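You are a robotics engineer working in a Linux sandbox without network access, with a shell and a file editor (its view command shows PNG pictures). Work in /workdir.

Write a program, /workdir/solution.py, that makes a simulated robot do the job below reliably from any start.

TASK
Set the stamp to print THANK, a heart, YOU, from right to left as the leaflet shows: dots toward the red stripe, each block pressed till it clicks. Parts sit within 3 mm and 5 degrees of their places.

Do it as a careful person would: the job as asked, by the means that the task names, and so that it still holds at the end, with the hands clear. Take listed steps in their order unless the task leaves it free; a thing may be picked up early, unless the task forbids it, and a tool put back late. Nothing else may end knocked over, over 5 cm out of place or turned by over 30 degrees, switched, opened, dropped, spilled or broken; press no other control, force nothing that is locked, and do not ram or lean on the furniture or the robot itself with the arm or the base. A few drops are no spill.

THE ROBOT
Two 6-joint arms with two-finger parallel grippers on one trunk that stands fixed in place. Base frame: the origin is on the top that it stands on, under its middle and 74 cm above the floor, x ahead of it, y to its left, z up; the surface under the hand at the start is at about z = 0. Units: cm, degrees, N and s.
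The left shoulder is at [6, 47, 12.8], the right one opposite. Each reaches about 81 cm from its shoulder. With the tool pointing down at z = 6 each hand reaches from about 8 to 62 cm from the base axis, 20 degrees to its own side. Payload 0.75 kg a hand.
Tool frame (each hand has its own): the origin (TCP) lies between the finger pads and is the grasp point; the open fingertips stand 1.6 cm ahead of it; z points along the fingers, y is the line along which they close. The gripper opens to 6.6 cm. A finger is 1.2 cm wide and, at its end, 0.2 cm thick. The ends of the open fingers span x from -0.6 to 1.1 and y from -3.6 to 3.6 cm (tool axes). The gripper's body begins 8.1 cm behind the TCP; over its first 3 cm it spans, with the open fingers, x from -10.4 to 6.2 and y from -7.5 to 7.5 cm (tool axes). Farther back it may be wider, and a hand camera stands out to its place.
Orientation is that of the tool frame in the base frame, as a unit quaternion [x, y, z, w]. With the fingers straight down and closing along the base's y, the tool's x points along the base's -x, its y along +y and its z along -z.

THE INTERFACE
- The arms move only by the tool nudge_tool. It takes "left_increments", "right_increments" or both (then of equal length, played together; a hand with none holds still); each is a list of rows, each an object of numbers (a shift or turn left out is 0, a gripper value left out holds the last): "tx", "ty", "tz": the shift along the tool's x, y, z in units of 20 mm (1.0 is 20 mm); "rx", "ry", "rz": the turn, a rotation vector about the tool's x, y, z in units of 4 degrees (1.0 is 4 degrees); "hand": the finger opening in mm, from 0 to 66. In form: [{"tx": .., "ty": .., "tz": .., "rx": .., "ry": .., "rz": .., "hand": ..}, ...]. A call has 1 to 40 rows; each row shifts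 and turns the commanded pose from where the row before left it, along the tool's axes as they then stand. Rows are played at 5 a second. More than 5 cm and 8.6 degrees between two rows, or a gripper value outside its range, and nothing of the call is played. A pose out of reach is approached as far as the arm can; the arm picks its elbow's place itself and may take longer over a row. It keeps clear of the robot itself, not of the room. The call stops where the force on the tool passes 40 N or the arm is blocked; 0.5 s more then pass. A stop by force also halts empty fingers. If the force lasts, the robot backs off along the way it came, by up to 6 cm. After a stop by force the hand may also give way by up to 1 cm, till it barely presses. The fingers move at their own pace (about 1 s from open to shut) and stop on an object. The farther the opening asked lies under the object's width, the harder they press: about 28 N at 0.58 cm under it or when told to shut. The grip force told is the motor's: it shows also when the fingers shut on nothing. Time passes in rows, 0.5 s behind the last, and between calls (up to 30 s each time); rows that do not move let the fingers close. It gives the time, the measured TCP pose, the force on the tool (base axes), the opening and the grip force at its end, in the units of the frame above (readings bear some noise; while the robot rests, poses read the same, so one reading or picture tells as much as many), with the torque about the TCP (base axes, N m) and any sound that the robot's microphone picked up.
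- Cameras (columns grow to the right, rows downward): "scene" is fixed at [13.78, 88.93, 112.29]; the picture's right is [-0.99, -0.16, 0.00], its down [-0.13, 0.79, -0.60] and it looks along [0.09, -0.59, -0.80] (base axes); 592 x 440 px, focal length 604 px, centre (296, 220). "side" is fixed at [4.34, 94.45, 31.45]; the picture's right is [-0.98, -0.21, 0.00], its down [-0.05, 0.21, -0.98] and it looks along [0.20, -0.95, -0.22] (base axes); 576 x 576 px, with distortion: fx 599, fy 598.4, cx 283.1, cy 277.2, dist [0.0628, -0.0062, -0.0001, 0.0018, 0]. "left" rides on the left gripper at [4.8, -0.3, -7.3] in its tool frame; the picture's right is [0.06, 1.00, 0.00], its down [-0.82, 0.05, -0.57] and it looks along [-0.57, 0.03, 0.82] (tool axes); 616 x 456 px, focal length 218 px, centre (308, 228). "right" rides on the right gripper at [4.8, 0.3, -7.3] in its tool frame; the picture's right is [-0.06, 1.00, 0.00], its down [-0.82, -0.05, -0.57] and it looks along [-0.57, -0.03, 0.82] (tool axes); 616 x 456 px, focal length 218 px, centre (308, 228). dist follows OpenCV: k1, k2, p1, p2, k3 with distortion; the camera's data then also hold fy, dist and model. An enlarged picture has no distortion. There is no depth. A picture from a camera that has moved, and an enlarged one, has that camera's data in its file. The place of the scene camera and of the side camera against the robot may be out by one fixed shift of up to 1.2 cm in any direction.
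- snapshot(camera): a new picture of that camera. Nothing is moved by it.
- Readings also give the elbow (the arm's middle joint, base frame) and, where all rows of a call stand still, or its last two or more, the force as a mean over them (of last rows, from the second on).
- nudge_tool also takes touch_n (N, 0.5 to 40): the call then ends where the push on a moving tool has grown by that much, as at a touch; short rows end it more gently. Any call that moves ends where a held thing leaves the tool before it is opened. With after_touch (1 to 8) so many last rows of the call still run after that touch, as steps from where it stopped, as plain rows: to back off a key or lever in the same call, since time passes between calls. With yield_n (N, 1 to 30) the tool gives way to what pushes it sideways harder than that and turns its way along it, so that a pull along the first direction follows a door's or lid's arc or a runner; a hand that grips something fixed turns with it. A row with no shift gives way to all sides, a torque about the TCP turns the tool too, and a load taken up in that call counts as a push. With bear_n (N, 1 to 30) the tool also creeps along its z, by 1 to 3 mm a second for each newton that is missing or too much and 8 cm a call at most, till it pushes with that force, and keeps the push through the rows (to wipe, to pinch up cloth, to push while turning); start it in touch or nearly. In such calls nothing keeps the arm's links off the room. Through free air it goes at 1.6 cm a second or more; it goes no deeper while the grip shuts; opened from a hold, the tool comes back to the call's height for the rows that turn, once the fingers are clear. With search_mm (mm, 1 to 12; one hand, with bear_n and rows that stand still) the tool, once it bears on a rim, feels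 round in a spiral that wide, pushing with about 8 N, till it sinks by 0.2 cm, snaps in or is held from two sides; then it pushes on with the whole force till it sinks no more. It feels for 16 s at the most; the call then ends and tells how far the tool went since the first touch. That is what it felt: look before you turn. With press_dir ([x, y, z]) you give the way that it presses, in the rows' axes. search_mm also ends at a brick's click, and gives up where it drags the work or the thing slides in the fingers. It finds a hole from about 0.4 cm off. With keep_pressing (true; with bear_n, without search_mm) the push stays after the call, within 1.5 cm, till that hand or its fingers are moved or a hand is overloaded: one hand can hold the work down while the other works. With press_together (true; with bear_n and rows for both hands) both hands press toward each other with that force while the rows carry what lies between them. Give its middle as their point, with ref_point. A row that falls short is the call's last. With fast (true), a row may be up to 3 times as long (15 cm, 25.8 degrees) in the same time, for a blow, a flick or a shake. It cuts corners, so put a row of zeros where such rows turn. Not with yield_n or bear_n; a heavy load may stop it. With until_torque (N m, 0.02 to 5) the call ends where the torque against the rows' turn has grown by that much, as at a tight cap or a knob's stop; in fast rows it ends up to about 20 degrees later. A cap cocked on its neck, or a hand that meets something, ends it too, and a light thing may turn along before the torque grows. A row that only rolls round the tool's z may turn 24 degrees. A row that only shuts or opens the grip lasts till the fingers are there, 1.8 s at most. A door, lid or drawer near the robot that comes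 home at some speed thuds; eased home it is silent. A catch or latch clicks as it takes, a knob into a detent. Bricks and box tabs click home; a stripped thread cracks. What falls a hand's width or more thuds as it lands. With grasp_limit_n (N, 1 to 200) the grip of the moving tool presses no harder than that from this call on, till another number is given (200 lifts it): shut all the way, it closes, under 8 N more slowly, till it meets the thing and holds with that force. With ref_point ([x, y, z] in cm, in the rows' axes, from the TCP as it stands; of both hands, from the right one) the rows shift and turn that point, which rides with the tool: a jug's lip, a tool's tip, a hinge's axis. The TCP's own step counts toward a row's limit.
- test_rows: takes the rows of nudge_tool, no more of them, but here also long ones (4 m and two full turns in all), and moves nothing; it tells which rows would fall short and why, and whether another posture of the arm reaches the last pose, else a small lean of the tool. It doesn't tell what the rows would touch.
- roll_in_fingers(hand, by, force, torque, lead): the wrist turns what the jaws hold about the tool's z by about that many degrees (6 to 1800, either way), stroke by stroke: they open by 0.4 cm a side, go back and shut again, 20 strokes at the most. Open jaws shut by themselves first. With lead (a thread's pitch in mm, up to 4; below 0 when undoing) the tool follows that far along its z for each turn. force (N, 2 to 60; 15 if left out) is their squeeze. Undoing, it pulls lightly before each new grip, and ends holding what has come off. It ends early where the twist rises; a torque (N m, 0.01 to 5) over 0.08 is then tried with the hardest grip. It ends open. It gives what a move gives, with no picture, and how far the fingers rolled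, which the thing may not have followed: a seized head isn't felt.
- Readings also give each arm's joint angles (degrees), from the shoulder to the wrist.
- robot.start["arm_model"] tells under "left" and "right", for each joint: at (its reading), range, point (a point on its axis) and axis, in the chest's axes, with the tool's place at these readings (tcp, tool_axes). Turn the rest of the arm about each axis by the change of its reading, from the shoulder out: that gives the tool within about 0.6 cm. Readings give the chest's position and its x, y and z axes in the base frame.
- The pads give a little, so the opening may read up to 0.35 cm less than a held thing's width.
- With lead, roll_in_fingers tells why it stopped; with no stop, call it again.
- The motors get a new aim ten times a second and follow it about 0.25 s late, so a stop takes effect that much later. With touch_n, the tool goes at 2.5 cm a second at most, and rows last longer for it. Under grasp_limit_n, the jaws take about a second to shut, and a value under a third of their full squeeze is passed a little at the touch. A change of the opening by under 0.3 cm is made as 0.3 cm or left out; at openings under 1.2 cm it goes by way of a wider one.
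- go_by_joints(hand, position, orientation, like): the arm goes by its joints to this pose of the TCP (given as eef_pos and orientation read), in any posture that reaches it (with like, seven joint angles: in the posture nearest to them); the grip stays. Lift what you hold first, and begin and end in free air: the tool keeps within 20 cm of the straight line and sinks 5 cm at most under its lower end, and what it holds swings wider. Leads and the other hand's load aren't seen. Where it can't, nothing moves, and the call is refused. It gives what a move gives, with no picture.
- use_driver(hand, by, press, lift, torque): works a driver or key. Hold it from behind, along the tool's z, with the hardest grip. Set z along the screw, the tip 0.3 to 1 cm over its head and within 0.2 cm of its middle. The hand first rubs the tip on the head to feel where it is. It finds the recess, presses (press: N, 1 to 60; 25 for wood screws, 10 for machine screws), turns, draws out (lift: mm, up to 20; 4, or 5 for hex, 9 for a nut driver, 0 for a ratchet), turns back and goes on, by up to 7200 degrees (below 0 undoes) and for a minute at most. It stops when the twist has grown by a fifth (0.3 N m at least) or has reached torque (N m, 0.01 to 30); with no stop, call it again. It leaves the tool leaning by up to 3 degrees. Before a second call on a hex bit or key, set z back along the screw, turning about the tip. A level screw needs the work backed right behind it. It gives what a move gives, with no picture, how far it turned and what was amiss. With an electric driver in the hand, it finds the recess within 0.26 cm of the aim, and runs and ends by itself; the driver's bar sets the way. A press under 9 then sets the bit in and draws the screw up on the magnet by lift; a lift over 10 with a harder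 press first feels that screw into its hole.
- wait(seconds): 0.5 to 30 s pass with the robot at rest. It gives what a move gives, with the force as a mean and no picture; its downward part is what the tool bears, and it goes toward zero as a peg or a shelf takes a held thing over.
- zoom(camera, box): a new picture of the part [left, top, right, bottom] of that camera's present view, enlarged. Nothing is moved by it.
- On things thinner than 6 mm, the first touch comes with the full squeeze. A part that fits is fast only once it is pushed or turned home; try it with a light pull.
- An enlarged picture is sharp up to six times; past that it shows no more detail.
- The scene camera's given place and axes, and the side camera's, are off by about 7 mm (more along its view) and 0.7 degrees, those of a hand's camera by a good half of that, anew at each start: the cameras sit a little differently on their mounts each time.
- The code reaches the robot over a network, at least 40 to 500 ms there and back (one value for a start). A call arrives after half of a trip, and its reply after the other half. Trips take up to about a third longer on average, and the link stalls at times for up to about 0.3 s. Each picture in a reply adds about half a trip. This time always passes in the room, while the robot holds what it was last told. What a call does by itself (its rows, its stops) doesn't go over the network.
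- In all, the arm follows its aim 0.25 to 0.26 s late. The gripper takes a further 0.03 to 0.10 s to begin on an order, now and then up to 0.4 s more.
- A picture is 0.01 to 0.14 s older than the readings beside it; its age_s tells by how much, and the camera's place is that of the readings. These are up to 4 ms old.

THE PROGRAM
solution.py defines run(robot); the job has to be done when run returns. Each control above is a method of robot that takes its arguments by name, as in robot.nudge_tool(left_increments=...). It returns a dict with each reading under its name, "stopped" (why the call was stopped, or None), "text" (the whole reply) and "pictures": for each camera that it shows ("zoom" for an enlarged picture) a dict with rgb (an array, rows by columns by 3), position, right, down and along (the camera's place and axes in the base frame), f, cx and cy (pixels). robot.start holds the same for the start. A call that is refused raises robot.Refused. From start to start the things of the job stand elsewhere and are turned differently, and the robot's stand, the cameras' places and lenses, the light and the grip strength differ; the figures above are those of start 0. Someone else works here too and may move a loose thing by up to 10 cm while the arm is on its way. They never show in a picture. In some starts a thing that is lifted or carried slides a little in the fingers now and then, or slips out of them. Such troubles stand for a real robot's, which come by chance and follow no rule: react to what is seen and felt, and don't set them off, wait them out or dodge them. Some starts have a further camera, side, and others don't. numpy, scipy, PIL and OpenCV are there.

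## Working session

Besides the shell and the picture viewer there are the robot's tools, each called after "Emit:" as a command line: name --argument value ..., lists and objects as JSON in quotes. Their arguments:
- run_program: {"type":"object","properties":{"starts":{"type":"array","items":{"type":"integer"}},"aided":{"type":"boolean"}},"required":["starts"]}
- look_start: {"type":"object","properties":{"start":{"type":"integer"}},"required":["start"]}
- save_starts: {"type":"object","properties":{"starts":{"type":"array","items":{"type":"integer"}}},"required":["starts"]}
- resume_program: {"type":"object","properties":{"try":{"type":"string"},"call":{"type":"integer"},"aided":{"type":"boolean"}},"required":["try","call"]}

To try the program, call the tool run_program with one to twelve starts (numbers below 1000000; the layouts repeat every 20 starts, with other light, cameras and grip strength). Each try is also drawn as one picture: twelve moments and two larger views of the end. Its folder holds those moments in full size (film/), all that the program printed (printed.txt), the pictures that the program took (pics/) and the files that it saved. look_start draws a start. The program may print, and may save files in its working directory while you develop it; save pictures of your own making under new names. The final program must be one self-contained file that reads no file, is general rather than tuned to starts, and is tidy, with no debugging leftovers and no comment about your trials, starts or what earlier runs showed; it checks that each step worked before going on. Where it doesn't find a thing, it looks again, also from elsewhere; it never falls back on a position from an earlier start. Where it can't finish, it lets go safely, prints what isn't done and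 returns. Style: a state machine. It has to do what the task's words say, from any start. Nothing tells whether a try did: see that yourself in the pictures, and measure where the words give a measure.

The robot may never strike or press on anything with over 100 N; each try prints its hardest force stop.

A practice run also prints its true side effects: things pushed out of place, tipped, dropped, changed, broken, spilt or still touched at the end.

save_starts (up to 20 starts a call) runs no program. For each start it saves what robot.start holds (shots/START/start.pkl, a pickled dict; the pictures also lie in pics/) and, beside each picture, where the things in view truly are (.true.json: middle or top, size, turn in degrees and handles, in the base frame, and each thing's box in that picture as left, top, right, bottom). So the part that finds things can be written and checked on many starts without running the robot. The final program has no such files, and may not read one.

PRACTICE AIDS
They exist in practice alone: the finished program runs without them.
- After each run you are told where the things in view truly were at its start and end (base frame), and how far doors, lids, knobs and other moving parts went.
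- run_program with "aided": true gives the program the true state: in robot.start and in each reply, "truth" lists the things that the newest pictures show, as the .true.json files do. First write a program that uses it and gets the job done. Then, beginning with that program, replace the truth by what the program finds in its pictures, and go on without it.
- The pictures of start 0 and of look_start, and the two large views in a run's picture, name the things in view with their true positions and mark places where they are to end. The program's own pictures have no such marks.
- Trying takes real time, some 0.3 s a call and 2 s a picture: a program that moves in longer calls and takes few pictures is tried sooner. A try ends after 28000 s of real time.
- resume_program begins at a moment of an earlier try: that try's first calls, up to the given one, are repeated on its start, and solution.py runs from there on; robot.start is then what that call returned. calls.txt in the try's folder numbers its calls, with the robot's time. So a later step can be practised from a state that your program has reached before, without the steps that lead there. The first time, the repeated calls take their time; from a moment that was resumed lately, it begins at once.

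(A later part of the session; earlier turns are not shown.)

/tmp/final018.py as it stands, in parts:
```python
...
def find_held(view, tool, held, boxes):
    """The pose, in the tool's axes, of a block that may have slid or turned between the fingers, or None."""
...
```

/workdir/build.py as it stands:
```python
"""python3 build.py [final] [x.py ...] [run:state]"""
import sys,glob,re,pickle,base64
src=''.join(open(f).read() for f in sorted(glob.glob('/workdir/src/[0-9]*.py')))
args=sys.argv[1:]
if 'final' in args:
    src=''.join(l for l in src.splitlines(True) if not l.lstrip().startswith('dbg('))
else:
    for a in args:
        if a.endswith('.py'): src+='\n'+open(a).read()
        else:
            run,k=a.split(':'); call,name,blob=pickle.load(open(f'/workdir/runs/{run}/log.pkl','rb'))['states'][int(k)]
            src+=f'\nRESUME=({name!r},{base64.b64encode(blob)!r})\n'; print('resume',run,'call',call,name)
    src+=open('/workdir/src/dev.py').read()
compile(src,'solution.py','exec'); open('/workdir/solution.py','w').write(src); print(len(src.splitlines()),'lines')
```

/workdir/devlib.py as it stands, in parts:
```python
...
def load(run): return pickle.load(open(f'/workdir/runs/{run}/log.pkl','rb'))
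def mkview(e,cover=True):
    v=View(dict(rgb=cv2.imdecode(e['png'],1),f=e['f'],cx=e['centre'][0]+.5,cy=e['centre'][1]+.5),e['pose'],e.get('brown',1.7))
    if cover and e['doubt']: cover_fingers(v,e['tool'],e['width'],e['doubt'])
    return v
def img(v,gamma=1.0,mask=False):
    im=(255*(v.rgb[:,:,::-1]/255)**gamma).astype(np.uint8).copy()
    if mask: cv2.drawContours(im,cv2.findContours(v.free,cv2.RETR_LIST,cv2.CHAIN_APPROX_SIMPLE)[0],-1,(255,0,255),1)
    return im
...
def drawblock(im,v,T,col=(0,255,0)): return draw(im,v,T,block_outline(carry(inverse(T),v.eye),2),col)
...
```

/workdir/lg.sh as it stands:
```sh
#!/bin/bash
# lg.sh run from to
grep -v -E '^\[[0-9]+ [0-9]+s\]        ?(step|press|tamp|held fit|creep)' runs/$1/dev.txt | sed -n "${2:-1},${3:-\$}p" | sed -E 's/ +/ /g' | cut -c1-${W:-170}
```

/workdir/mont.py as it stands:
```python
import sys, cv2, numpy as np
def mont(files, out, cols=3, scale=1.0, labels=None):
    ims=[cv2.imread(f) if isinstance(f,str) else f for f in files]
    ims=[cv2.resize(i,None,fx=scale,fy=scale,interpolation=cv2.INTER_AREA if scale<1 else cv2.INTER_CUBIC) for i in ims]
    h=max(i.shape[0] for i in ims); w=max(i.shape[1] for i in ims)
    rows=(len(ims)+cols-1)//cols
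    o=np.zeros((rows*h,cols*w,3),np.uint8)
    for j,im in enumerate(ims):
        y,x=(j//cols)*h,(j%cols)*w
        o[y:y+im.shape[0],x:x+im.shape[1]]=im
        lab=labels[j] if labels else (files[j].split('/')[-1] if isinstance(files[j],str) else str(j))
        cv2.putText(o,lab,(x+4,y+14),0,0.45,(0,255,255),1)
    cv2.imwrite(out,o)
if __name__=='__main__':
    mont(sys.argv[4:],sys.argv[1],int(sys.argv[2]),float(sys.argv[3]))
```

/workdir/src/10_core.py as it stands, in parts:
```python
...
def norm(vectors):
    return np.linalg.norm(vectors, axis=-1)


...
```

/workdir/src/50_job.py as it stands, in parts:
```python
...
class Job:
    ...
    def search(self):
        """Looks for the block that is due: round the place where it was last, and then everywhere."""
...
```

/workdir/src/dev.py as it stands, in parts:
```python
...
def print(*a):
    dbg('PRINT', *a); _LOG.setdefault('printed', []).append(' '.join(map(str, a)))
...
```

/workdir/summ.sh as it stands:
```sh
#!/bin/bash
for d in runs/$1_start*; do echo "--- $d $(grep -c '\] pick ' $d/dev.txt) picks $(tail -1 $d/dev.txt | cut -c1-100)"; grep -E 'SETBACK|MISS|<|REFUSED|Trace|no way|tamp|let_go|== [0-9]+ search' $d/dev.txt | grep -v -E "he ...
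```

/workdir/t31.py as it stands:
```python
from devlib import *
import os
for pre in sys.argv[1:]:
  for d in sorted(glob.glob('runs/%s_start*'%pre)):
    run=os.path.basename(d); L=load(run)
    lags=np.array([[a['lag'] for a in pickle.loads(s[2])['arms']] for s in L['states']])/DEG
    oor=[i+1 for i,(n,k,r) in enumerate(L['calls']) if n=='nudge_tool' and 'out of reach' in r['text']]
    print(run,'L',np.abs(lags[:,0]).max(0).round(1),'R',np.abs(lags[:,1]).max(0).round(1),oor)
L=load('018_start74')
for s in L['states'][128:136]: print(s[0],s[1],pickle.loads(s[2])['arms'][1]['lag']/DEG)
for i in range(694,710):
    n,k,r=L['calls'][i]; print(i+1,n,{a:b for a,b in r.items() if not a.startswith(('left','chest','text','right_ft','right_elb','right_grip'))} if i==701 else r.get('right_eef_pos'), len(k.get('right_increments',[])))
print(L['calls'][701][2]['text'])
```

```bash
cd /workdir; head -30 runs/019_start74/dev.txt | sed -E 's/ +/ /g' | cut -c1-170; ./summ.sh 019; python3 t31.py 019 | head -1; python3 build.py
```

```text
[0 0s] == 0 pick
[0 0s] pick Y right lean 38 2.4 4.4 2.9 goal [36.67 -6.99 2.2 ]
[3 1013s] view 0 Y [ 17.62 -30.4 0.92] [-0.92 -0.39 -0. ] tilt 0 Y
[4 1013s] approach True False 0.39 0.74 True
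[5 1015s] < nudge_tool None ["right hand out of reach, approached as far as the arm can: row 2 (row 2: the arm would meet the robot's body; short by 0.4 cm and 0.0 degree
[6 1015s] near (array([ 0.01, -0. , -0.04]), 0)
[7 1016s] creep [ 1.58 -2.93 1.69] [-1.6 -0.3 3.8]
[8 1017s] creep [ 0.91 -1.75 0.69] [-2.5 0.6 4.8]
[9 1018s] < nudge_tool None ["right hand out of reach, approached as far as the arm can: row 1 (row 1: the arm would meet the robot's body; short by 0.3 cm and 0.0 degree
[9 1018s] at [-0.16 0.18 -2.1 ] gripped 4.37
[11 1020s] SETBACK pick the fingers didn't close on the block
[11 1020s] == 1 recover
[13 1022s] == 3 examine
[16 1025s] view 3 Y [ 17.4 -30.19 1.22] [-0.93 -0.38 -0. ] tilt 0 Y
[16 1025s] == 6 pick
[16 1025s] pick Y right lean 0 2.4 4.4 1.1 goal [36.65 -8.99 1.7 ]
[19 1036s] view 4 Y [ 17.34 -30.35 0.86] [-0.92 -0.39 -0. ] tilt 0 None
[20 1036s] approach True False 0.41 0.36 True
[22 1039s] near (array([0.02, 0.02, 0.03]), 0)
[23 1040s] creep [ 1.03 -0.17 0.76] [0.8 0.5 4. ]
[24 1041s] creep [-0.34 -0.82 -0.68] [1.5 1.3 3.1]
[25 1042s] creep [ 0.92 -0.42 -0.7 ] [0.3 1.2 3.9]
[26 1043s] creep [ 0.43 -0.01 0.33] [1.4 0.2 4. ]
[27 1044s] creep [ 0.19 0.07 -0.12] [ 2. -0.2 4.1]
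[28 1045s] at [0. 0.05 0.06] gripped 2.29
[29 1047s] == 7 carry_on
[30 1047s] held fit 0.69 103 0.39
[30 1047s] held 7 [-0.96 0.03 1.7 ] moved [-1.15 0.08 0.36] [-0.56 52.94 -1.32]
[30 1047s] == 8 put_down
[34 1063s] new block 0.53 [35.7 -4.08 2.03]
--- runs/019_start74 8 picks [305 1415s] PRINT All nine blocks are set and have clicked.
      1 < nudge_tool None ["right hand out of reach, approached as far as the arm can: row 1 (row 1: the arm would meet the robot's body; short by 0.3 cm and 
      1 < nudge_tool None ["right hand out of reach, approached as far as the arm can: row 2 (row 2: the arm would meet the robot's body; short by 0.4 cm and 
      1 SETBACK pick the fingers didn't close on the block
019_start74 L [0.8 1.3 1.2 0.9 0.7 0.8] R [1.  2.  1.7 2.9 1.7 3.2] [5, 9]
2027 lines
```

```bash
cd /workdir; ./lg.sh 019_start74 18 50; cat > t34.py <<'E'
from devlib import *
ims=[];lab=[]
for a in sys.argv[1:]:
  run,c0,c1=a.split(':'); L=load(run)
  for e in L['views']:
    if int(c0)<=e['call']<=int(c1) and e['by']=='check_hold':
        v=mkview(e); im=img(v,.8,False); drawblock(im,v,e['tool']@e['held'],(255,0,0))
        h=find_held(v,e['tool'],e['held'],[])
        if h is not None: drawblock(im,v,e['tool']@h)
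        ims.append(im); lab.append(f"{e['n']} c{e['call']} {e['by']}")
mont(ims[:6],'v/a.jpg',3,.8,lab[:6])
E
python3 t34.py 019_start74:29:45 018_start74:909:917; grep -h "held fit" runs/01[78]_*/dev.txt | awk '{print int($NF*10)/10}' | sort -n | uniq -c
```

```text
[28 1045s] at [0. 0.05 0.06] gripped 2.29
[29 1047s] == 7 carry_on
[30 1047s] held 7 [-0.96 0.03 1.7 ] moved [-1.15 0.08 0.36] [-0.56 52.94 -1.32]
[30 1047s] == 8 put_down
[34 1063s] new block 0.53 [35.7 -4.08 2.03]
[35 1063s] held 9 [ 0.21 -0.01 1.35] moved [ 1.17 -0.04 -0.35] [ 0.75 -50.8 1.86]
[35 1063s] == 9 carry_on
[36 1063s] held 10 [ 0.21 -0.01 1.35] moved [ 0. 0. -0.] [-0.09 -0.04 -0.05]
[36 1063s] == 10 put_down
[40 1071s] held 12 [0.25 0.01 1.3 ] moved [ 0.04 0.02 -0.05] [-0.36 -3.77 -0.43]
[45 1076s] down [-0.01 0.03 0.12] [ 7.7 14. 1.9]
[49 1080s] view 13 Y [34.7 1.1 1.81] [0.86 0.5 0. ] tilt 0 None
[49 1080s] == 12 examine
[52 1084s] view 14 nothing at [35.7 -4.08 2.03]
[55 1088s] view 15 nothing at [35.7 -4.08 2.03]
[55 1088s] == 15 pick
[55 1088s] pick Y left lean 38 2.4 4.4 1.91 goal [42.8 16.98 2.2 ]
[60 1099s] view 16 Y [34.67 1.08 1.83] [ 0.86 0.5 -0. ] tilt 0 None
[61 1099s] approach True False 0.05 0.04 True
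[63 1101s] near (array([-0.01, -0.01, -0.03]), 0)
[70 1108s] at [ 0.05 -0.03 -0.04] gripped 2.29
[71 1110s] == 16 carry_on
[72 1110s] held 19 [0.12 0.01 1.51] moved [-0.03 -0.02 0.07] [ 0.05 1.71 -0.11]
[72 1110s] == 17 put_down
[76 1117s] held 21 [ 0.06 -0.02 1.71] moved [-0.06 -0.03 0.2 ] [0.09 0.3 0.1 ]
[81 1123s] down [ 0.06 -0.03 0.12] [-8.3 3.7 4.3]
[85 1129s] view 22 Y [42.81 16.94 2.44] [ 0. -0. 1.] tilt 0 None
[85 1129s] == 20 pick
[85 1129s] pick Y left lean 0 2.4 4.4 1.02 goal None
[89 1140s] view 23 Y [42.88 17.09 2.39] [-0. -0. 1.] tilt 0 Y
[90 1140s] approach True False 0.17 0.02 True
[92 1142s] near (array([ 0. , 0.02, -0.02]), 0)
[98 1148s] at [0.04 0.09 0.05] gripped 2.29
      1 0.1
      1 0.2
      3 0.3
      5 0.4
      9 0.5
     10 0.6
      5 0.7
     27 0.8
    177 0.9
    507 1
    467 1.1
    101 1.2
      9 1.3
```

View /workdir/v/a.jpg

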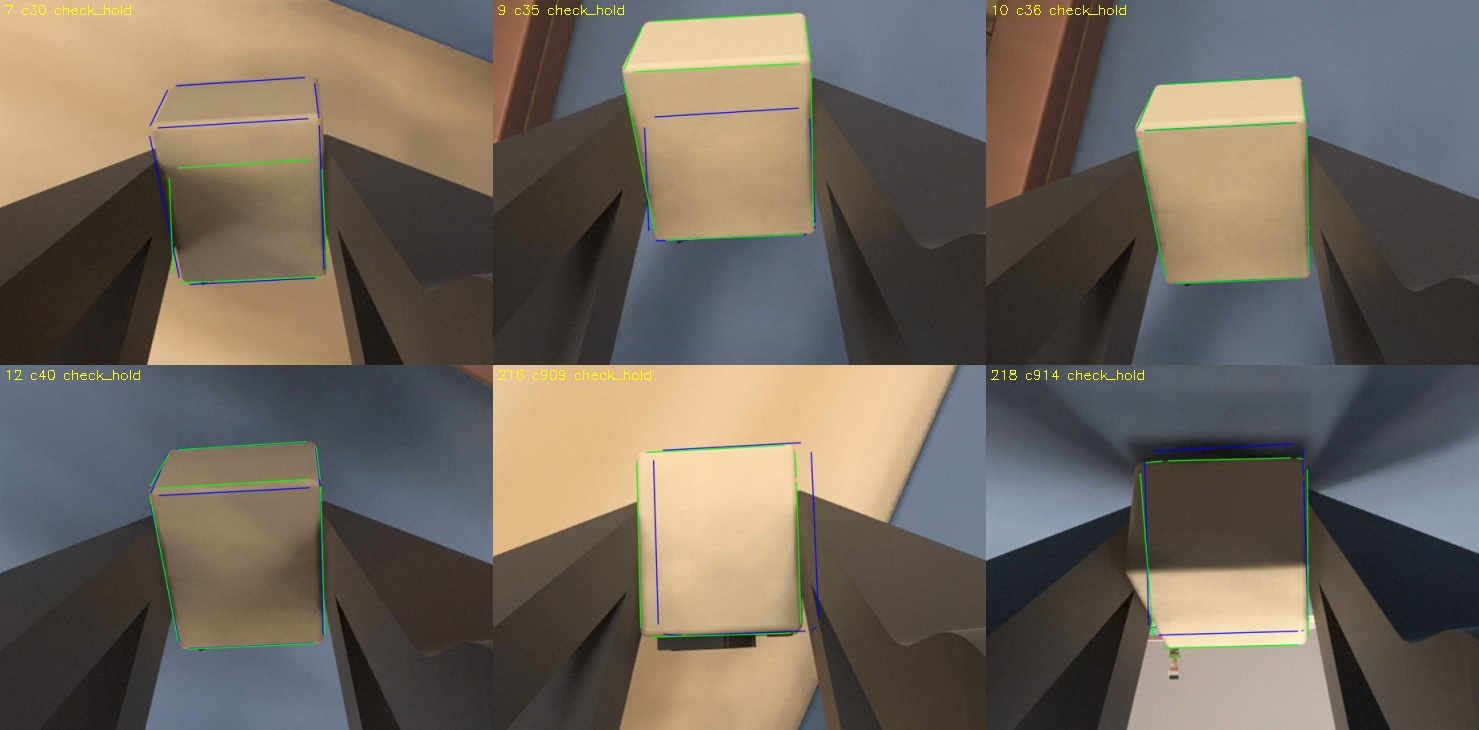

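```bash
cd /workdir; cat > t35.py <<'E'
import re,glob,sys
import numpy as np
for pre in sys.argv[1:]:
  for f in sorted(glob.glob(f'runs/{pre}_*/dev.txt')):
    ls=open(f).read().splitlines()
    for i,l in enumerate(ls):
        m=re.search(r'held (\d+) \[(.*?)\] moved \[(.*?)\] \[(.*?)\]',l)
        if m:
            mv,r=(np.array(m.group(k).split(),float) for k in (3,4))
            if np.linalg.norm(r)>12 or np.linalg.norm(mv)>0.6: print(f.split('/')[1],re.sub(' +',' ',l),'|',ls[i-1].split('fit')[-1],'|',re.sub(r'.*== \d+','',[x for x in ls[:i] if '==' in x][-1]))
E
python3 t35.py 017 018 019
```

```text
017_start67 [278 477s] held 78 [ 0.25 -0.01 2.53] moved [ 0.02 -0.01 0.67] [0.13 0.75 0.14] |  0.67 118 0.9 |  line_up
017_start67 [878 1320s] held 215 [0.45 0. 0.9 ] moved [ 0.37 -0.09 -0.66] [ 1.27 17.62 0.15] |  0.82 145 0.69 |  carry_on
017_start70 [276 560s] held 88 [0.25 0.01 1.33] moved [ 0.08 0.07 -0. ] [-0.78 16.14 0.27] |  0.87 153 0.86 |  carry_on
018_start74 [917 1306s] held 219 [0.11 0.01 1.08] moved [ 0.04 -0.01 -0.11] [ 1.74 16.65 0.93] |  0.76 114 0.49 |  carry_on
018_start74 [922 1317s] held 221 [ 0.14 -0. 0.61] moved [ 0.03 -0.01 -0.47] [-1.16 51.19 -0.98] |  0.91 160 0.83 |  put_down
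019_start74 [30 1047s] held 7 [-0.96 0.03 1.7 ] moved [-1.15 0.08 0.36] [-0.56 52.94 -1.32] |  0.69 103 0.39 |  carry_on
019_start74 [35 1063s] held 9 [ 0.21 -0.01 1.35] moved [ 1.17 -0.04 -0.35] [ 0.75 -50.8 1.86] |  0.94 165 0.44 |  put_down
```

Emit:
run_program --starts '[84,85,86,87,88,89,90,91,92,93,94,97]' --aided false

```text
start 84: the program ran to its end; ended at 1905 s after 1275 calls; force stops 0; side effects: none; picture: runs/020_start84/film.png
truly, at the start (base frame, cm): letter a block middle [29.9, 31.0, 1.7], turned -163.0 degrees; heart type block middle [24.6, 15.6, 1.7], turned -111.0 degrees; letter k block middle [15.5, 32.8, 1.7], turned 94.0 degrees; letter n block middle [15.0, 15.3, 2.3], turned -90.0 degrees; letter h block middle [22.5, -19.3, 2.3], turned -90.0 degrees; letter o block middle [22.5, -24.5, 2.3], turned -90.0 degrees; letter t block middle [27.3, -27.1, 1.7], turned 92.0 degrees; letter u block middle [7.9, -13.0, 0.9], turned 137.0 degrees; letter y block middle [8.3, -31.5, 0.9], turned -107.0 degrees; letter e block middle [22.5, 20.5, 2.3], turned -90.0 degrees; blue project board middle [26.5, -2.0, 0.4], turned -90.0 degrees; stamp leaflet middle [57.8, 2.8, 13.3], turned -89.0 degrees; letter v block middle [15.0, -24.5, 2.3], turned -90.0 degrees; brown type holder middle [18.0, -2.0, 1.9], turned -90.0 degrees; letter l block middle [15.0, 20.5, 2.3], turned -90.0 degrees
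truly, at the end (base frame, cm): letter a block middle [18.0, -6.3, 3.5], turned -90.0 degrees; heart type block middle [18.0, 0.3, 3.5], turned -91.0 degrees; letter k block middle [18.0, -1.9, 3.5], turned -91.0 degrees; letter n block middle [18.0, -4.1, 3.5], turned -91.0 degrees; letter h block middle [18.0, -8.5, 3.5], turned -90.0 degrees; letter o block middle [18.1, 4.7, 3.5], turned -91.0 degrees; letter t block middle [17.9, -10.7, 3.5], turned -91.0 degrees; letter u block middle [18.1, 6.9, 3.5], turned -91.0 degrees; letter y block middle [18.1, 2.5, 3.5], turned -91.0 degrees; letter v block middle [15.0, -24.5, 2.3], turned -90.0 degrees; letter e block middle [22.5, 20.5, 2.3], turned -90.0 degrees; letter l block middle [15.0, 20.5, 2.3], turned -90.0 degrees
real 2699 cpu 257 views 327 All nine blocks are set and have clicked.

start 85: the program ran to its end; ended at 1260 s after 949 calls; force stops 0; side effects: none; picture: runs/020_start85/film.png
truly, at the start (base frame, cm): letter a block middle [32.5, 25.7, 2.3], turned -90.0 degrees; heart type block middle [32.5, 15.3, 2.3], turned -90.0 degrees; letter k block middle [15.3, 27.6, 0.9], turned -93.0 degrees; letter n block middle [17.4, 6.3, 0.9], turned 87.0 degrees; letter h block middle [37.5, -16.1, 1.7], turned -168.0 degrees; letter o block middle [35.5, -23.5, 1.7], turned 120.0 degrees; letter t block middle [32.3, -35.2, 1.7], turned -71.0 degrees; letter u block middle [28.0, -20.2, 1.7], turned 68.0 degrees; letter y block middle [27.5, -28.3, 1.7], turned 164.0 degrees; letter v block middle [25.0, -24.5, 2.3], turned -90.0 degrees; letter e block middle [32.5, 20.5, 2.3], turned -90.0 degrees; brown type holder middle [28.0, -2.0, 1.9], turned -90.0 degrees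; letter l block middle [25.0, 20.5, 2.3], turned -90.0 degrees; blue project board middle [36.5, -2.0, 0.4], turned -90.0 degrees; stamp leaflet middle [66.4, -2.7, 13.3], turned -86.0 degrees
truly, at the end (base frame, cm): letter a block middle [28.2, -6.5, 3.5], turned -90.0 degrees; heart type block middle [28.2, 0.1, 3.5], turned -90.0 degrees; letter k block middle [28.2, -2.1, 3.5], turned -90.0 degrees; letter n block middle [28.2, -4.3, 3.5], turned -90.0 degrees; letter h block middle [28.2, -8.7, 3.5], turned -90.0 degrees; letter o block middle [28.2, 4.5, 3.5], turned -90.0 degrees; letter t block middle [28.2, -10.9, 3.5], turned -90.0 degrees; letter u block middle [28.2, 6.7, 3.5], turned -90.0 degrees; letter y block middle [28.2, 2.3, 3.5], turned -90.0 degrees; letter v block middle [25.0, -24.5, 2.3], turned -90.0 degrees; letter e block middle [32.5, 20.5, 2.3], turned -90.0 degrees; letter l block middle [25.0, 20.5, 2.3], turned -90.0 degrees
real 1950 cpu 135 views 232 All nine blocks are set and have clicked.

start 86: the program ran to its end; ended at 1491 s after 1017 calls; force stops 0; side effects: none; picture: runs/020_start86/film.png
truly, at the start (base frame, cm): letter a block middle [25.7, 31.0, 1.7], turned -109.0 degrees; heart type block middle [22.1, 12.8, 1.7], turned 14.0 degrees; letter k block middle [18.6, 29.1, 1.7], turned -133.0 degrees; letter n block middle [16.9, 13.1, 1.7], turned 108.0 degrees; letter h block middle [24.2, -14.6, 1.7], turned -130.0 degrees; letter o block middle [27.5, -25.1, 1.7], turned 177.0 degrees; letter t block middle [22.8, -32.0, 1.7], turned 145.0 degrees; letter u block middle [7.3, -22.9, 0.9], turned -105.0 degrees; letter y block middle [15.4, -32.8, 1.7], turned -141.0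 degrees; blue project board middle [26.5, -2.0, 0.4], turned -90.0 degrees; letter e block middle [22.5, 20.5, 2.3], turned -90.0 degrees; brown type holder middle [18.0, -2.0, 1.9], turned -90.0 degrees; stamp leaflet middle [57.8, -2.0, 13.3], turned -90.0 degrees; letter l block middle [15.0, 20.5, 2.3], turned -90.0 degrees; letter v block middle [15.0, -24.5, 2.3], turned -90.0 degrees
truly, at the end (base frame, cm): letter a block middle [18.1, -6.6, 3.5], turned -90.0 degrees; heart type block middle [18.2, 0.0, 3.5], turned -90.0 degrees; letter k block middle [18.1, -2.2, 3.5], turned -91.0 degrees; letter n block middle [18.1, -4.4, 3.5], turned -90.0 degrees; letter h block middle [18.1, -8.8, 3.5], turned -90.0 degrees; letter o block middle [18.2, 4.4, 3.5], turned -90.0 degrees; letter t block middle [18.1, -11.0, 3.5], turned -90.0 degrees; letter u block middle [18.2, 6.6, 3.5], turned -90.0 degrees; letter y block middle [18.2, 2.2, 3.5], turned -90.0 degrees; letter e block middle [22.5, 20.5, 2.3], turned -90.0 degrees; letter v block middle [15.0, -24.5, 2.3], turned -90.0 degrees; letter l block middle [15.0, 20.5, 2.3], turned -90.0 degrees
real 2177 cpu 136 views 244 All nine blocks are set and have clicked.

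start 87: the program ran to its end; ended at 1241 s after 907 calls; force stops 0; side effects: none; picture: runs/020_start87/film.png
truly, at the start (base frame, cm): letter a block middle [42.1, 16.7, 1.7], turned -47.0 degrees; heart type block middle [36.7, 6.7, 1.7], turned -115.0 degrees; letter k block middle [25.2, 22.7, 1.7], turned -99.0 degrees; letter n block middle [30.4, 3.3, 1.7], turned 165.0 degrees; letter h block middle [37.0, -22.8, 1.7], turned -143.0 degrees; letter o block middle [32.5, -34.5, 2.3], turned -90.0 degrees; letter t block middle [38.2, -37.0, 1.7], turned -169.0 degrees; letter u block middle [20.3, -28.0, 1.7], turned 178.0 degrees; letter y block middle [27.9, -44.3, 1.7], turned -135.0 degrees; letter l block middle [25.0, 10.5, 2.3], turned -90.0 degrees; letter e block middle [32.5, 10.5, 2.3], turned -90.0 degrees; brown type holder middle [28.0, -12.0, 1.9], turned -90.0 degrees; letter v block middle [25.0, -34.5, 2.3], turned -90.0 degrees; blue project board middle [36.5, -12.0, 0.4], turned -90.0 degrees; stamp leaflet middle [64.8, -4.8, 13.3], turned -89.0 degrees
truly, at the end (base frame, cm): letter a block middle [28.1, -16.4, 3.5], turned -90.0 degrees; heart type block middle [28.1, -9.8, 3.5], turned -90.0 degrees; letter k block middle [28.1, -12.0, 3.5], turned -90.0 degrees; letter n block middle [28.1, -14.2, 3.5], turned -90.0 degrees; letter h block middle [28.1, -18.6, 3.5], turned -90.0 degrees; letter o block middle [28.1, -5.4, 3.5], turned -90.0 degrees; letter t block middle [28.1, -20.8, 3.5], turned -90.0 degrees; letter u block middle [28.1, -3.2, 3.5], turned -90.0 degrees; letter y block middle [28.1, -7.6, 3.5], turned -90.0 degrees; letter v block middle [25.0, -34.5, 2.3], turned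 -90.0 degrees; letter e block middle [32.5, 10.5, 2.3], turned -90.0 degrees; brown type holder middle [28.1, -12.0, 1.9], turned -90.0 degrees; letter l block middle [25.0, 10.5, 2.3], turned -90.0 degrees; blue project board middle [36.5, -12.0, 0.4], turned -90.0 degrees
truly, parts that move: teal box lid flap turns from 90 (shut) to 0 (open) degrees: 0 at the start, 0 to 0 on the way, 0 at the end
real 1843 cpu 119 views 220 All nine blocks are set and have clicked.

start 88: the program ran to its end; ended at 1419 s after 1009 calls; force stops 0; side effects: none; picture: runs/020_start88/film.png
truly, at the start (base frame, cm): letter a block middle [29.6, 22.7, 1.7], turned 83.0 degrees; heart type block middle [31.7, 10.3, 1.7], turned 77.0 degrees; letter k block middle [17.0, 26.3, 1.7], turned 166.0 degrees; letter n block middle [13.3, 12.1, 1.3], turned -154.0 degrees; letter h block middle [31.6, -22.1, 1.7], turned 59.0 degrees; letter o block middle [29.2, -29.2, 1.7], turned -14.0 degrees; letter t block middle [31.3, -33.7, 1.7], turned 75.0 degrees; letter u block middle [12.9, -17.6, 1.2], turned -167.0 degrees; letter y block middle [23.8, -35.7, 1.7], turned 17.0 degrees; brown type holder middle [23.0, -7.0, 1.9], turned -90.0 degrees; blue project board middle [31.5, -7.0, 0.4], turned -90.0 degrees; letter e block middle [27.5, 15.5, 2.3], turned -90.0 degrees; letter v block middle [20.0, -29.5, 2.3], turned -90.0 degrees; letter l block middle [20.0, 15.5, 2.3], turned -90.0 degrees; stamp leaflet middle [60.6, -2.4, 13.3], turned -90.0 degrees
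truly, at the end (base frame, cm): letter a block middle [23.1, -10.9, 3.5], turned -90.0 degrees; heart type block middle [23.1, -4.3, 3.5], turned -90.0 degrees; letter k block middle [23.1, -6.5, 3.5], turned -90.0 degrees; letter n block middle [23.1, -8.7, 3.5], turned -90.0 degrees; letter h block middle [23.1, -13.1, 3.5], turned -90.0 degrees; letter o block middle [23.1, 0.1, 3.5], turned -90.0 degrees; letter t block middle [23.1, -15.3, 3.5], turned -90.0 degrees; letter u block middle [23.2, 2.3, 3.5], turned -90.0 degrees; letter y block middle [23.1, -2.1, 3.5], turned -90.0 degrees; letter v block middle [20.0, -29.5, 2.3], turned -90.0 degrees; letter e block middle [27.5, 15.5, 2.3], turned -90.0 degrees; letter l block middle [20.0, 15.5, 2.3], turned -90.0 degrees; blue project board middle [31.5, -7.0, 0.4], turned -90.0 degrees; brown type holder middle [23.1, -6.5, 1.9], turned -90.0 degrees
real 2205 cpu 157 views 250 All nine blocks are set and have clicked.

start 89: the program ran to its end; ended at 1615 s after 1120 calls; force stops 0; side effects: none; picture: runs/020_start89/film.png
truly, at the start (base frame, cm): letter a block middle [27.5, 20.7, 2.3], turned -90.0 degrees; heart type block middle [32.0, 8.3, 1.7], turned -93.0 degrees; letter k block middle [10.2, 17.2, 0.9], turned 86.0 degrees; letter n block middle [13.3, 1.6, 1.3], turned -105.0 degrees; letter h block middle [30.9, -25.9, 1.7], turned 24.0 degrees; letter o block middle [31.9, -31.6, 1.7], turned -55.0 degrees; letter t block middle [28.6, -39.2, 1.7], turned 91.0 degrees; letter u block middle [17.0, -25.3, 1.7], turned 166.0 degrees; letter y block middle [22.9, -40.8, 1.7], turned -103.0 degrees; letter v block middle [20.0, -29.5, 2.3], turned -90.0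 degrees; stamp leaflet middle [59.5, -15.9, 13.3], turned -91.0 degrees; letter e block middle [27.5, 15.5, 2.3], turned -90.0 degrees; blue project board middle [31.5, -7.0, 0.4], turned -90.0 degrees; brown type holder middle [23.0, -7.0, 1.9], turned -90.0 degrees; teal box lid flap middle [35.0, 81.4, 0.2], turned to 0.0 degrees (shut 90.0, open 0.0); letter l block middle [20.0, 15.5, 2.3], turned -90.0 degrees
truly, at the end (base frame, cm): letter a block middle [23.2, -11.0, 3.5], turned -90.0 degrees; heart type block middle [23.2, -4.4, 3.5], turned -90.0 degrees; letter k block middle [23.2, -6.6, 3.5], turned -91.0 degrees; letter n block middle [23.2, -8.8, 3.5], turned -90.0 degrees; letter h block middle [23.2, -13.2, 3.5], turned -90.0 degrees; letter o block middle [23.2, 0.0, 3.5], turned -90.0 degrees; letter t block middle [23.1, -15.4, 3.5], turned -90.0 degrees; letter u block middle [23.2, 2.2, 3.5], turned -90.0 degrees; letter y block middle [23.2, -2.2, 3.5], turned -90.0 degrees; letter v block middle [20.0, -29.5, 2.3], turned -90.0 degrees; letter e block middle [27.5, 15.5, 2.3], turned -90.0 degrees; letter l block middle [20.0, 15.5, 2.3], turned -90.0 degrees; stamp leaflet middle [59.5, -15.9, 13.3], turned -91.0 degrees; blue project board middle [31.5, -7.0, 0.4], turned -90.0 degrees; brown type holder middle [23.2, -6.6, 1.9], turned -90.0 degrees
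truly, parts that move: teal box lid flap turns from 90 (shut) to 0 (open) degrees: 0 at the start, 0 to 0 on the way, 0 at the end
real 2433 cpu 199 views 281 All nine blocks are set and have clicked.

start 90: the program ran to its end; ended at 1554 s after 1061 calls; force stops 0; side effects: none; picture: runs/020_start90/film.png
truly, at the start (base frame, cm): letter a block middle [41.7, 33.5, 1.7], turned 138.0 degrees; heart type block middle [36.6, 21.1, 1.7], turned 82.0 degrees; letter k block middle [25.5, 41.0, 0.9], turned -71.0 degrees; letter n block middle [28.4, 19.1, 1.7], turned 29.0 degrees; letter h block middle [35.0, -12.9, 1.7], turned -147.0 degrees; letter o block middle [32.1, -22.1, 1.7], turned -162.0 degrees; letter t block middle [37.7, -24.6, 1.7], turned 36.0 degrees; letter u block middle [15.8, -14.7, 0.9], turned -86.0 degrees; letter y block middle [20.2, -24.8, 1.7], turned -180.0 degrees; letter e block middle [32.5, 25.5, 2.3], turned -90.0 degrees; brown type holder middle [28.0, 3.0, 1.9], turned -90.0 degrees; letter v block middle [25.0, -19.5, 2.3], turned -90.0 degrees; blue project board middle [36.5, 3.0, 0.4], turned -90.0 degrees; letter l block middle [25.0, 25.5, 2.3], turned -90.0 degrees; stamp leaflet middle [65.2, 6.0, 13.3], turned -92.0 degrees
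truly, at the end (base frame, cm): letter a block middle [28.2, -1.6, 3.5], turned -90.0 degrees; heart type block middle [28.2, 5.0, 3.5], turned -90.0 degrees; letter k block middle [28.2, 2.8, 3.5], turned -90.0 degrees; letter n block middle [28.2, 0.6, 3.5], turned -90.0 degrees; letter h block middle [28.2, -3.8, 3.5], turned -90.0 degrees; letter o block middle [28.1, 9.4, 3.5], turned -90.0 degrees; letter t block middle [28.2, -6.0, 3.5], turned -90.0 degrees; letter u block middle [28.1, 11.6, 3.5], turned -90.0 degrees; letter y block middle [28.2, 7.2, 3.5], turned -90.0 degrees; letter e block middle [32.5, 25.5, 2.3], turned -90.0 degrees; letter l block middle [25.0, 25.5, 2.3], turned -90.0 degrees; letter v block middle [25.0, -19.5, 2.3], turned -90.0 degrees
real 2312 cpu 190 views 262 All nine blocks are set and have clicked.

start 91: the program ran to its end; ended at 1325 s after 960 calls; force stops 0; side effects: none; picture: runs/020_start91/film.png
truly, at the start (base frame, cm): letter a block middle [35.3, 29.6, 1.7], turned -73.0 degrees; heart type block middle [35.5, 17.2, 1.7], turned 68.0 degrees; letter k block middle [20.3, 30.2, 1.7], turned 167.0 degrees; letter n block middle [20.5, 14.9, 1.7], turned -168.0 degrees; letter h block middle [34.2, -12.3, 1.7], turned -102.0 degrees; letter o block middle [32.5, -19.5, 2.3], turned -90.0 degrees; letter t block middle [32.5, -24.7, 2.3], turned -90.0 degrees; letter u block middle [18.2, -7.2, 0.9], turned -120.0 degrees; letter y block middle [21.5, -25.2, 1.7], turned 112.0 degrees; letter v block middle [25.0, -19.5, 2.3], turned -90.0 degrees; letter e block middle [32.5, 25.5, 2.3], turned -90.0 degrees; brown type holder middle [28.0, 3.0, 1.9], turned -90.0 degrees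; letter l block middle [25.0, 25.5, 2.3], turned -90.0 degrees; blue project board middle [36.5, 3.0, 0.4], turned -90.0 degrees; stamp leaflet middle [66.9, 0.1, 13.3], turned -86.0 degrees
truly, at the end (base frame, cm): letter a block middle [28.3, -1.5, 3.5], turned -89.0 degrees; heart type block middle [28.2, 5.1, 3.5], turned -89.0 degrees; letter k block middle [28.2, 2.9, 3.5], turned -89.0 degrees; letter n block middle [28.3, 0.7, 3.5], turned -89.0 degrees; letter h block middle [28.3, -3.7, 3.5], turned -89.0 degrees; letter o block middle [28.2, 9.5, 3.5], turned -89.0 degrees; letter t block middle [28.3, -5.9, 3.5], turned -89.0 degrees; letter u block middle [28.2, 11.7, 3.5], turned -89.0 degrees; letter y block middle [28.2, 7.3, 3.5], turned -89.0 degrees; letter e block middle [32.5, 25.5, 2.3], turned -90.0 degrees; letter l block middle [25.0, 25.5, 2.3], turned -90.0 degrees; letter v block middle [25.0, -19.5, 2.3], turned -90.0 degrees; brown type holder middle [28.2, 2.9, 1.9], turned -89.0 degrees
real 2027 cpu 135 views 225 All nine blocks are set and have clicked.

start 92: the program ran to its end; ended at 1293 s after 1002 calls; force stops 0; side effects: none; picture: runs/020_start92/film.png
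truly, at the start (base frame, cm): letter a block middle [27.5, 25.7, 2.3], turned -90.0 degrees; heart type block middle [32.1, 7.8, 1.7], turned -164.0 degrees; letter k block middle [23.1, 29.0, 1.7], turned 148.0 degrees; letter n block middle [15.4, 8.8, 1.7], turned -176.0 degrees; letter h block middle [32.5, -17.6, 1.7], turned 161.0 degrees; letter o block middle [27.8, -22.1, 1.7], turned 59.0 degrees; letter t block middle [29.7, -28.9, 1.7], turned -79.0 degrees; letter u block middle [13.4, -19.5, 0.9], turned 172.0 degrees; letter y block middle [16.0, -26.9, 1.7], turned 155.0 degrees; letter e block middle [27.5, 20.5, 2.3], turned -90.0 degrees; blue project board middle [31.5, -2.0, 0.4], turned -90.0 degrees; letter l block middle [20.0, 20.5, 2.3], turned -90.0 degrees; brown type holder middle [23.0, -2.0, 1.9], turned -90.0 degrees; letter v block middle [20.0, -24.5, 2.3], turned -90.0 degrees; stamp leaflet middle [61.0, -5.4, 13.3], turned -88.0 degrees
truly, at the end (base frame, cm): letter a block middle [23.2, -6.7, 3.5], turned -90.0 degrees; heart type block middle [23.2, -0.1, 3.5], turned -90.0 degrees; letter k block middle [23.2, -2.3, 3.5], turned -90.0 degrees; letter n block middle [23.2, -4.5, 3.5], turned -90.0 degrees; letter h block middle [23.2, -8.9, 3.5], turned -91.0 degrees; letter o block middle [23.2, 4.3, 3.5], turned -90.0 degrees; letter t block middle [23.2, -11.1, 3.5], turned -90.0 degrees; letter u block middle [23.1, 6.5, 3.5], turned -90.0 degrees; letter y block middle [23.2, 2.1, 3.5], turned -90.0 degrees; letter v block middle [20.0, -24.5, 2.3], turned -90.0 degrees; letter e block middle [27.5, 20.5, 2.3], turned -90.0 degrees; letter l block middle [20.0, 20.5, 2.3], turned -90.0 degrees
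real 2029 cpu 136 views 234 All nine blocks are set and have clicked.

start 93: the program ran to its end; ended at 1434 s after 976 calls; force stops 0; side effects: none; picture: runs/020_start93/film.png
truly, at the start (base frame, cm): letter a block middle [32.5, 30.7, 2.3], turned -90.0 degrees; heart type block middle [37.0, 14.0, 1.7], turned 143.0 degrees; letter k block middle [20.1, 29.8, 1.7], turned 164.0 degrees; letter n block middle [20.3, 11.2, 1.7], turned -166.0 degrees; letter h block middle [37.5, -14.8, 1.7], turned 1.0 degrees; letter o block middle [33.6, -20.2, 1.7], turned 157.0 degrees; letter t block middle [39.4, -31.4, 1.7], turned 129.0 degrees; letter u block middle [27.7, -12.7, 1.7], turned 41.0 degrees; letter y block middle [24.3, -32.0, 1.7], turned -109.0 degrees; letter v block middle [25.0, -19.5, 2.3], turned -90.0 degrees; brown type holder middle [28.0, 3.0, 1.9], turned -90.0 degrees; blue project board middle [36.5, 3.0, 0.4], turned -90.0 degrees; letter l block middle [25.0, 25.5, 2.3], turned -90.0 degrees; letter e block middle [32.5, 25.5, 2.3], turned -90.0 degrees; stamp leaflet middle [67.5, 1.9, 13.3], turned -91.0 degrees
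truly, at the end (base frame, cm): letter a block middle [28.3, -1.6, 3.5], turned -90.0 degrees; heart type block middle [28.2, 5.0, 3.5], turned -90.0 degrees; letter k block middle [28.2, 2.8, 3.5], turned -90.0 degrees; letter n block middle [28.3, 0.6, 3.5], turned -90.0 degrees; letter h block middle [28.3, -3.8, 3.5], turned -90.0 degrees; letter o block middle [28.2, 9.4, 3.5], turned -90.0 degrees; letter t block middle [28.3, -6.0, 3.5], turned -90.0 degrees; letter u block middle [28.2, 11.6, 3.5], turned -90.0 degrees; letter y block middle [28.2, 7.2, 3.5], turned -90.0 degrees; letter e block middle [32.5, 25.5, 2.3], turned -90.0 degrees; letter l block middle [25.0, 25.5, 2.3], turned -90.0 degrees; letter v block middle [25.0, -19.5, 2.3], turned -90.0 degrees; brown type holder middle [28.2, 2.8, 1.9], turned -90.0 degrees
real 2180 cpu 132 views 236 All nine blocks are set and have clicked.

start 94: the program ran to its end; ended at 1579 s after 981 calls; force stops 0; side effects: none; picture: runs/020_start94/film.png
truly, at the start (base frame, cm): letter a block middle [32.7, 29.8, 1.7], turned -89.0 degrees; heart type block middle [36.9, 16.7, 1.7], turned 22.0 degrees; letter k block middle [22.6, 26.1, 1.7], turned -173.0 degrees; letter n block middle [28.7, 14.4, 1.7], turned -124.0 degrees; letter h block middle [32.5, -19.3, 2.3], turned -90.0 degrees; letter o block middle [36.0, -22.9, 1.7], turned -116.0 degrees; letter t block middle [32.6, -35.1, 1.7], turned 129.0 degrees; letter u block middle [17.3, -19.3, 0.9], turned 117.0 degrees; letter y block middle [17.7, -30.2, 0.9], turned 69.0 degrees; letter e block middle [32.5, 20.5, 2.3], turned -90.0 degrees; brown type holder middle [28.0, -2.0, 1.9], turned -90.0 degrees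; blue project board middle [36.5, -2.0, 0.4], turned -90.0 degrees; letter l block middle [25.0, 20.5, 2.3], turned -90.0 degrees; letter v block middle [25.0, -24.5, 2.3], turned -90.0 degrees; stamp leaflet middle [66.5, -7.7, 13.3], turned -93.0 degrees
truly, at the end (base frame, cm): letter a block middle [28.4, -6.4, 3.5], turned -90.0 degrees; heart type block middle [28.4, 0.2, 3.5], turned -90.0 degrees; letter k block middle [28.4, -2.0, 3.5], turned -90.0 degrees; letter n block middle [28.4, -4.2, 3.5], turned -90.0 degrees; letter h block middle [28.4, -8.6, 3.5], turned -90.0 degrees; letter o block middle [28.4, 4.6, 3.5], turned -90.0 degrees; letter t block middle [28.4, -10.8, 3.5], turned -90.0 degrees; letter u block middle [28.3, 6.8, 3.5], turned -90.0 degrees; letter y block middle [28.4, 2.4, 3.5], turned -90.0 degrees; letter v block middle [25.0, -24.5, 2.3], turned -90.0 degrees; letter e block middle [32.5, 20.5, 2.3], turned -90.0 degrees; letter l block middle [25.0, 20.5, 2.3], turned -90.0 degrees
real 2280 cpu 132 views 233 All nine blocks are set and have clicked.

start 97: the program ran to its end; ended at 1820 s after 1128 calls; force stops 0; side effects: none; picture: runs/020_start97/film.png
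truly, at the start (base frame, cm): letter a block middle [32.1, 27.0, 1.7], turned -57.0 degrees; heart type block middle [37.5, 18.0, 1.7], turned 82.0 degrees; letter k block middle [18.4, 30.5, 1.3], turned -180.0 degrees; letter n block middle [20.3, 11.6, 1.7], turned 158.0 degrees; letter h block middle [36.5, -17.6, 1.7], turned -38.0 degrees; letter o block middle [33.0, -29.3, 1.7], turned -108.0 degrees; letter t block middle [35.1, -33.6, 1.7], turned -94.0 degrees; letter u block middle [28.0, -15.8, 1.7], turned -120.0 degrees; letter y block middle [21.0, -31.8, 1.7], turned 152.0 degrees; letter e block middle [32.5, 20.5, 2.3], turned -90.0 degrees; letter v block middle [25.0, -24.5, 2.3], turned -90.0 degrees; letter l block middle [25.0, 20.5, 2.3], turned -90.0 degrees; brown type holder middle [28.0, -2.0, 1.9], turned -90.0 degrees; blue project board middle [36.5, -2.0, 0.4], turned -90.0 degrees; stamp leaflet middle [66.4, -0.2, 13.3], turned -92.0 degrees
truly, at the end (base frame, cm): letter a block middle [28.3, -7.0, 3.5], turned -90.0 degrees; heart type block middle [28.2, -0.4, 3.5], turned -90.0 degrees; letter k block middle [28.2, -2.6, 3.5], turned -89.0 degrees; letter n block middle [28.2, -4.8, 3.5], turned -90.0 degrees; letter h block middle [28.3, -9.2, 3.5], turned -89.0 degrees; letter o block middle [28.2, 4.0, 3.5], turned -90.0 degrees; letter t block middle [28.3, -11.4, 3.5], turned -90.0 degrees; letter u block middle [28.2, 6.2, 3.5], turned -90.0 degrees; letter y block middle [28.2, 1.8, 3.5], turned -90.0 degrees; letter v block middle [25.0, -24.5, 2.3], turned -90.0 degrees; letter e block middle [32.5, 20.5, 2.3], turned -90.0 degrees; letter l block middle [25.0, 20.5, 2.3], turned -90.0 degrees
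real 2535 cpu 176 views 271 All nine blocks are set and have clicked.
```

```bash
cd /workdir; python3 build.py final; cp solution.py /tmp/final020.py; W=110 ./summ.sh 020; python3 t31.py 020 | head -12; python3 t35.py 020
```

```text
1923 lines
--- runs/020_start84 30 picks [1275 1905s] PRINT All nine blocks are set and have clicked.
      3 == search
      3 MISS
      4 no way
--- runs/020_start85 25 picks [949 1260s] PRINT All nine blocks are set and have clicked.
      1 SETBACK pick the fingers didn't close on the block
      1 no way
--- runs/020_start86 21 picks [1017 1491s] PRINT All nine blocks are set and have clicked.
      3 MISS
--- runs/020_start87 21 picks [907 1241s] PRINT All nine blocks are set and have clicked.
      2 MISS
--- runs/020_start88 21 picks [1009 1419s] PRINT All nine blocks are set and have clicked.
      2 MISS
--- runs/020_start89 21 picks [1120 1615s] PRINT All nine blocks are set and have clicked.
      1 == search
      3 MISS
--- runs/020_start90 23 picks [1061 1554s] PRINT All nine blocks are set and have clicked.
      1 == search
      1 MISS
--- runs/020_start91 20 picks [960 1325s] PRINT All nine blocks are set and have clicked.
      3 MISS
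--- runs/020_start92 22 picks [1002 1292s] PRINT All nine blocks are set and have clicked.
      3 MISS
      1 no way
--- runs/020_start93 21 picks [976 1434s] PRINT All nine blocks are set and have clicked.
      1 MISS
--- runs/020_start94 25 picks [981 1579s] PRINT All nine blocks are set and have clicked.
      2 < nudge_tool None ["right hand out of reach, approached as far as the arm can: row 1 (row 1: the arm would mee
      1 < nudge_tool None ["right hand out of reach, approached as far as the arm can: row 3 (row 3: the arm would mee
      1 MISS
      1 SETBACK pick the fingers didn't close on the block
      1 no way
--- runs/020_start97 25 picks [1128 1820s] PRINT All nine blocks are set and have clicked.
      1 == search
      2 MISS
      3 no way
020_start84 L [1.5 0.8 1.  1.3 0.9 1.7] R [1.2 1.6 1.4 1.4 1.  1.6] []
020_start85 L [1.6 3.2 5.4 1.3 3.  1. ] R [1.  1.  1.3 1.  0.9 1.2] []
020_start86 L [1.1 1.  1.5 1.1 1.1 1. ] R [0.6 1.6 0.9 1.  0.7 0.9] []
020_start87 L [1.2 0.9 0.7 1.4 0.7 1.4] R [0.8 0.9 1.2 1.3 0.8 1.3] []
020_start88 L [1.3 0.8 1.  1.5 0.7 1.4] R [2.4 1.1 2.1 1.4 1.1 2.2] []
020_start89 L [0.7 1.4 0.8 1.5 0.4 1.1] R [0.6 2.2 1.2 2.  0.9 1.4] []
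020_start90 L [0.8 1.3 0.9 1.1 0.8 1.3] R [1.4 1.3 1.7 1.6 1.1 1.9] []
020_start91 L [0.7 1.3 1.7 1.2 1.  0.8] R [1.  0.8 0.8 1.1 0.7 1.1] []
020_start92 L [1.1 1.3 1.2 1.2 0.9 1. ] R [1.3 0.8 1.1 1.1 0.6 1.9] []
020_start93 L [1.5 1.2 1.7 1.7 1.  1.2] R [0.8 1.5 1.4 2.8 1.5 2.6] []
020_start94 L [1.1 1.4 0.9 1.2 0.8 1.2] R [1.6 1.6 1.9 3.9 1.9 2.5] [695, 699, 702]
020_start97 L [1.  1.7 2.8 1.3 1.9 1.4] R [0.7 1.9 2.7 0.9 1.7 1.1] []
020_start88 [907 1284s] held 224 [ 0.34 -0.11 1.77] moved [0.03 0.07 0.52] [-0.29 13.7 -0.02] |  0.88 132 0.76 |  carry_on
```

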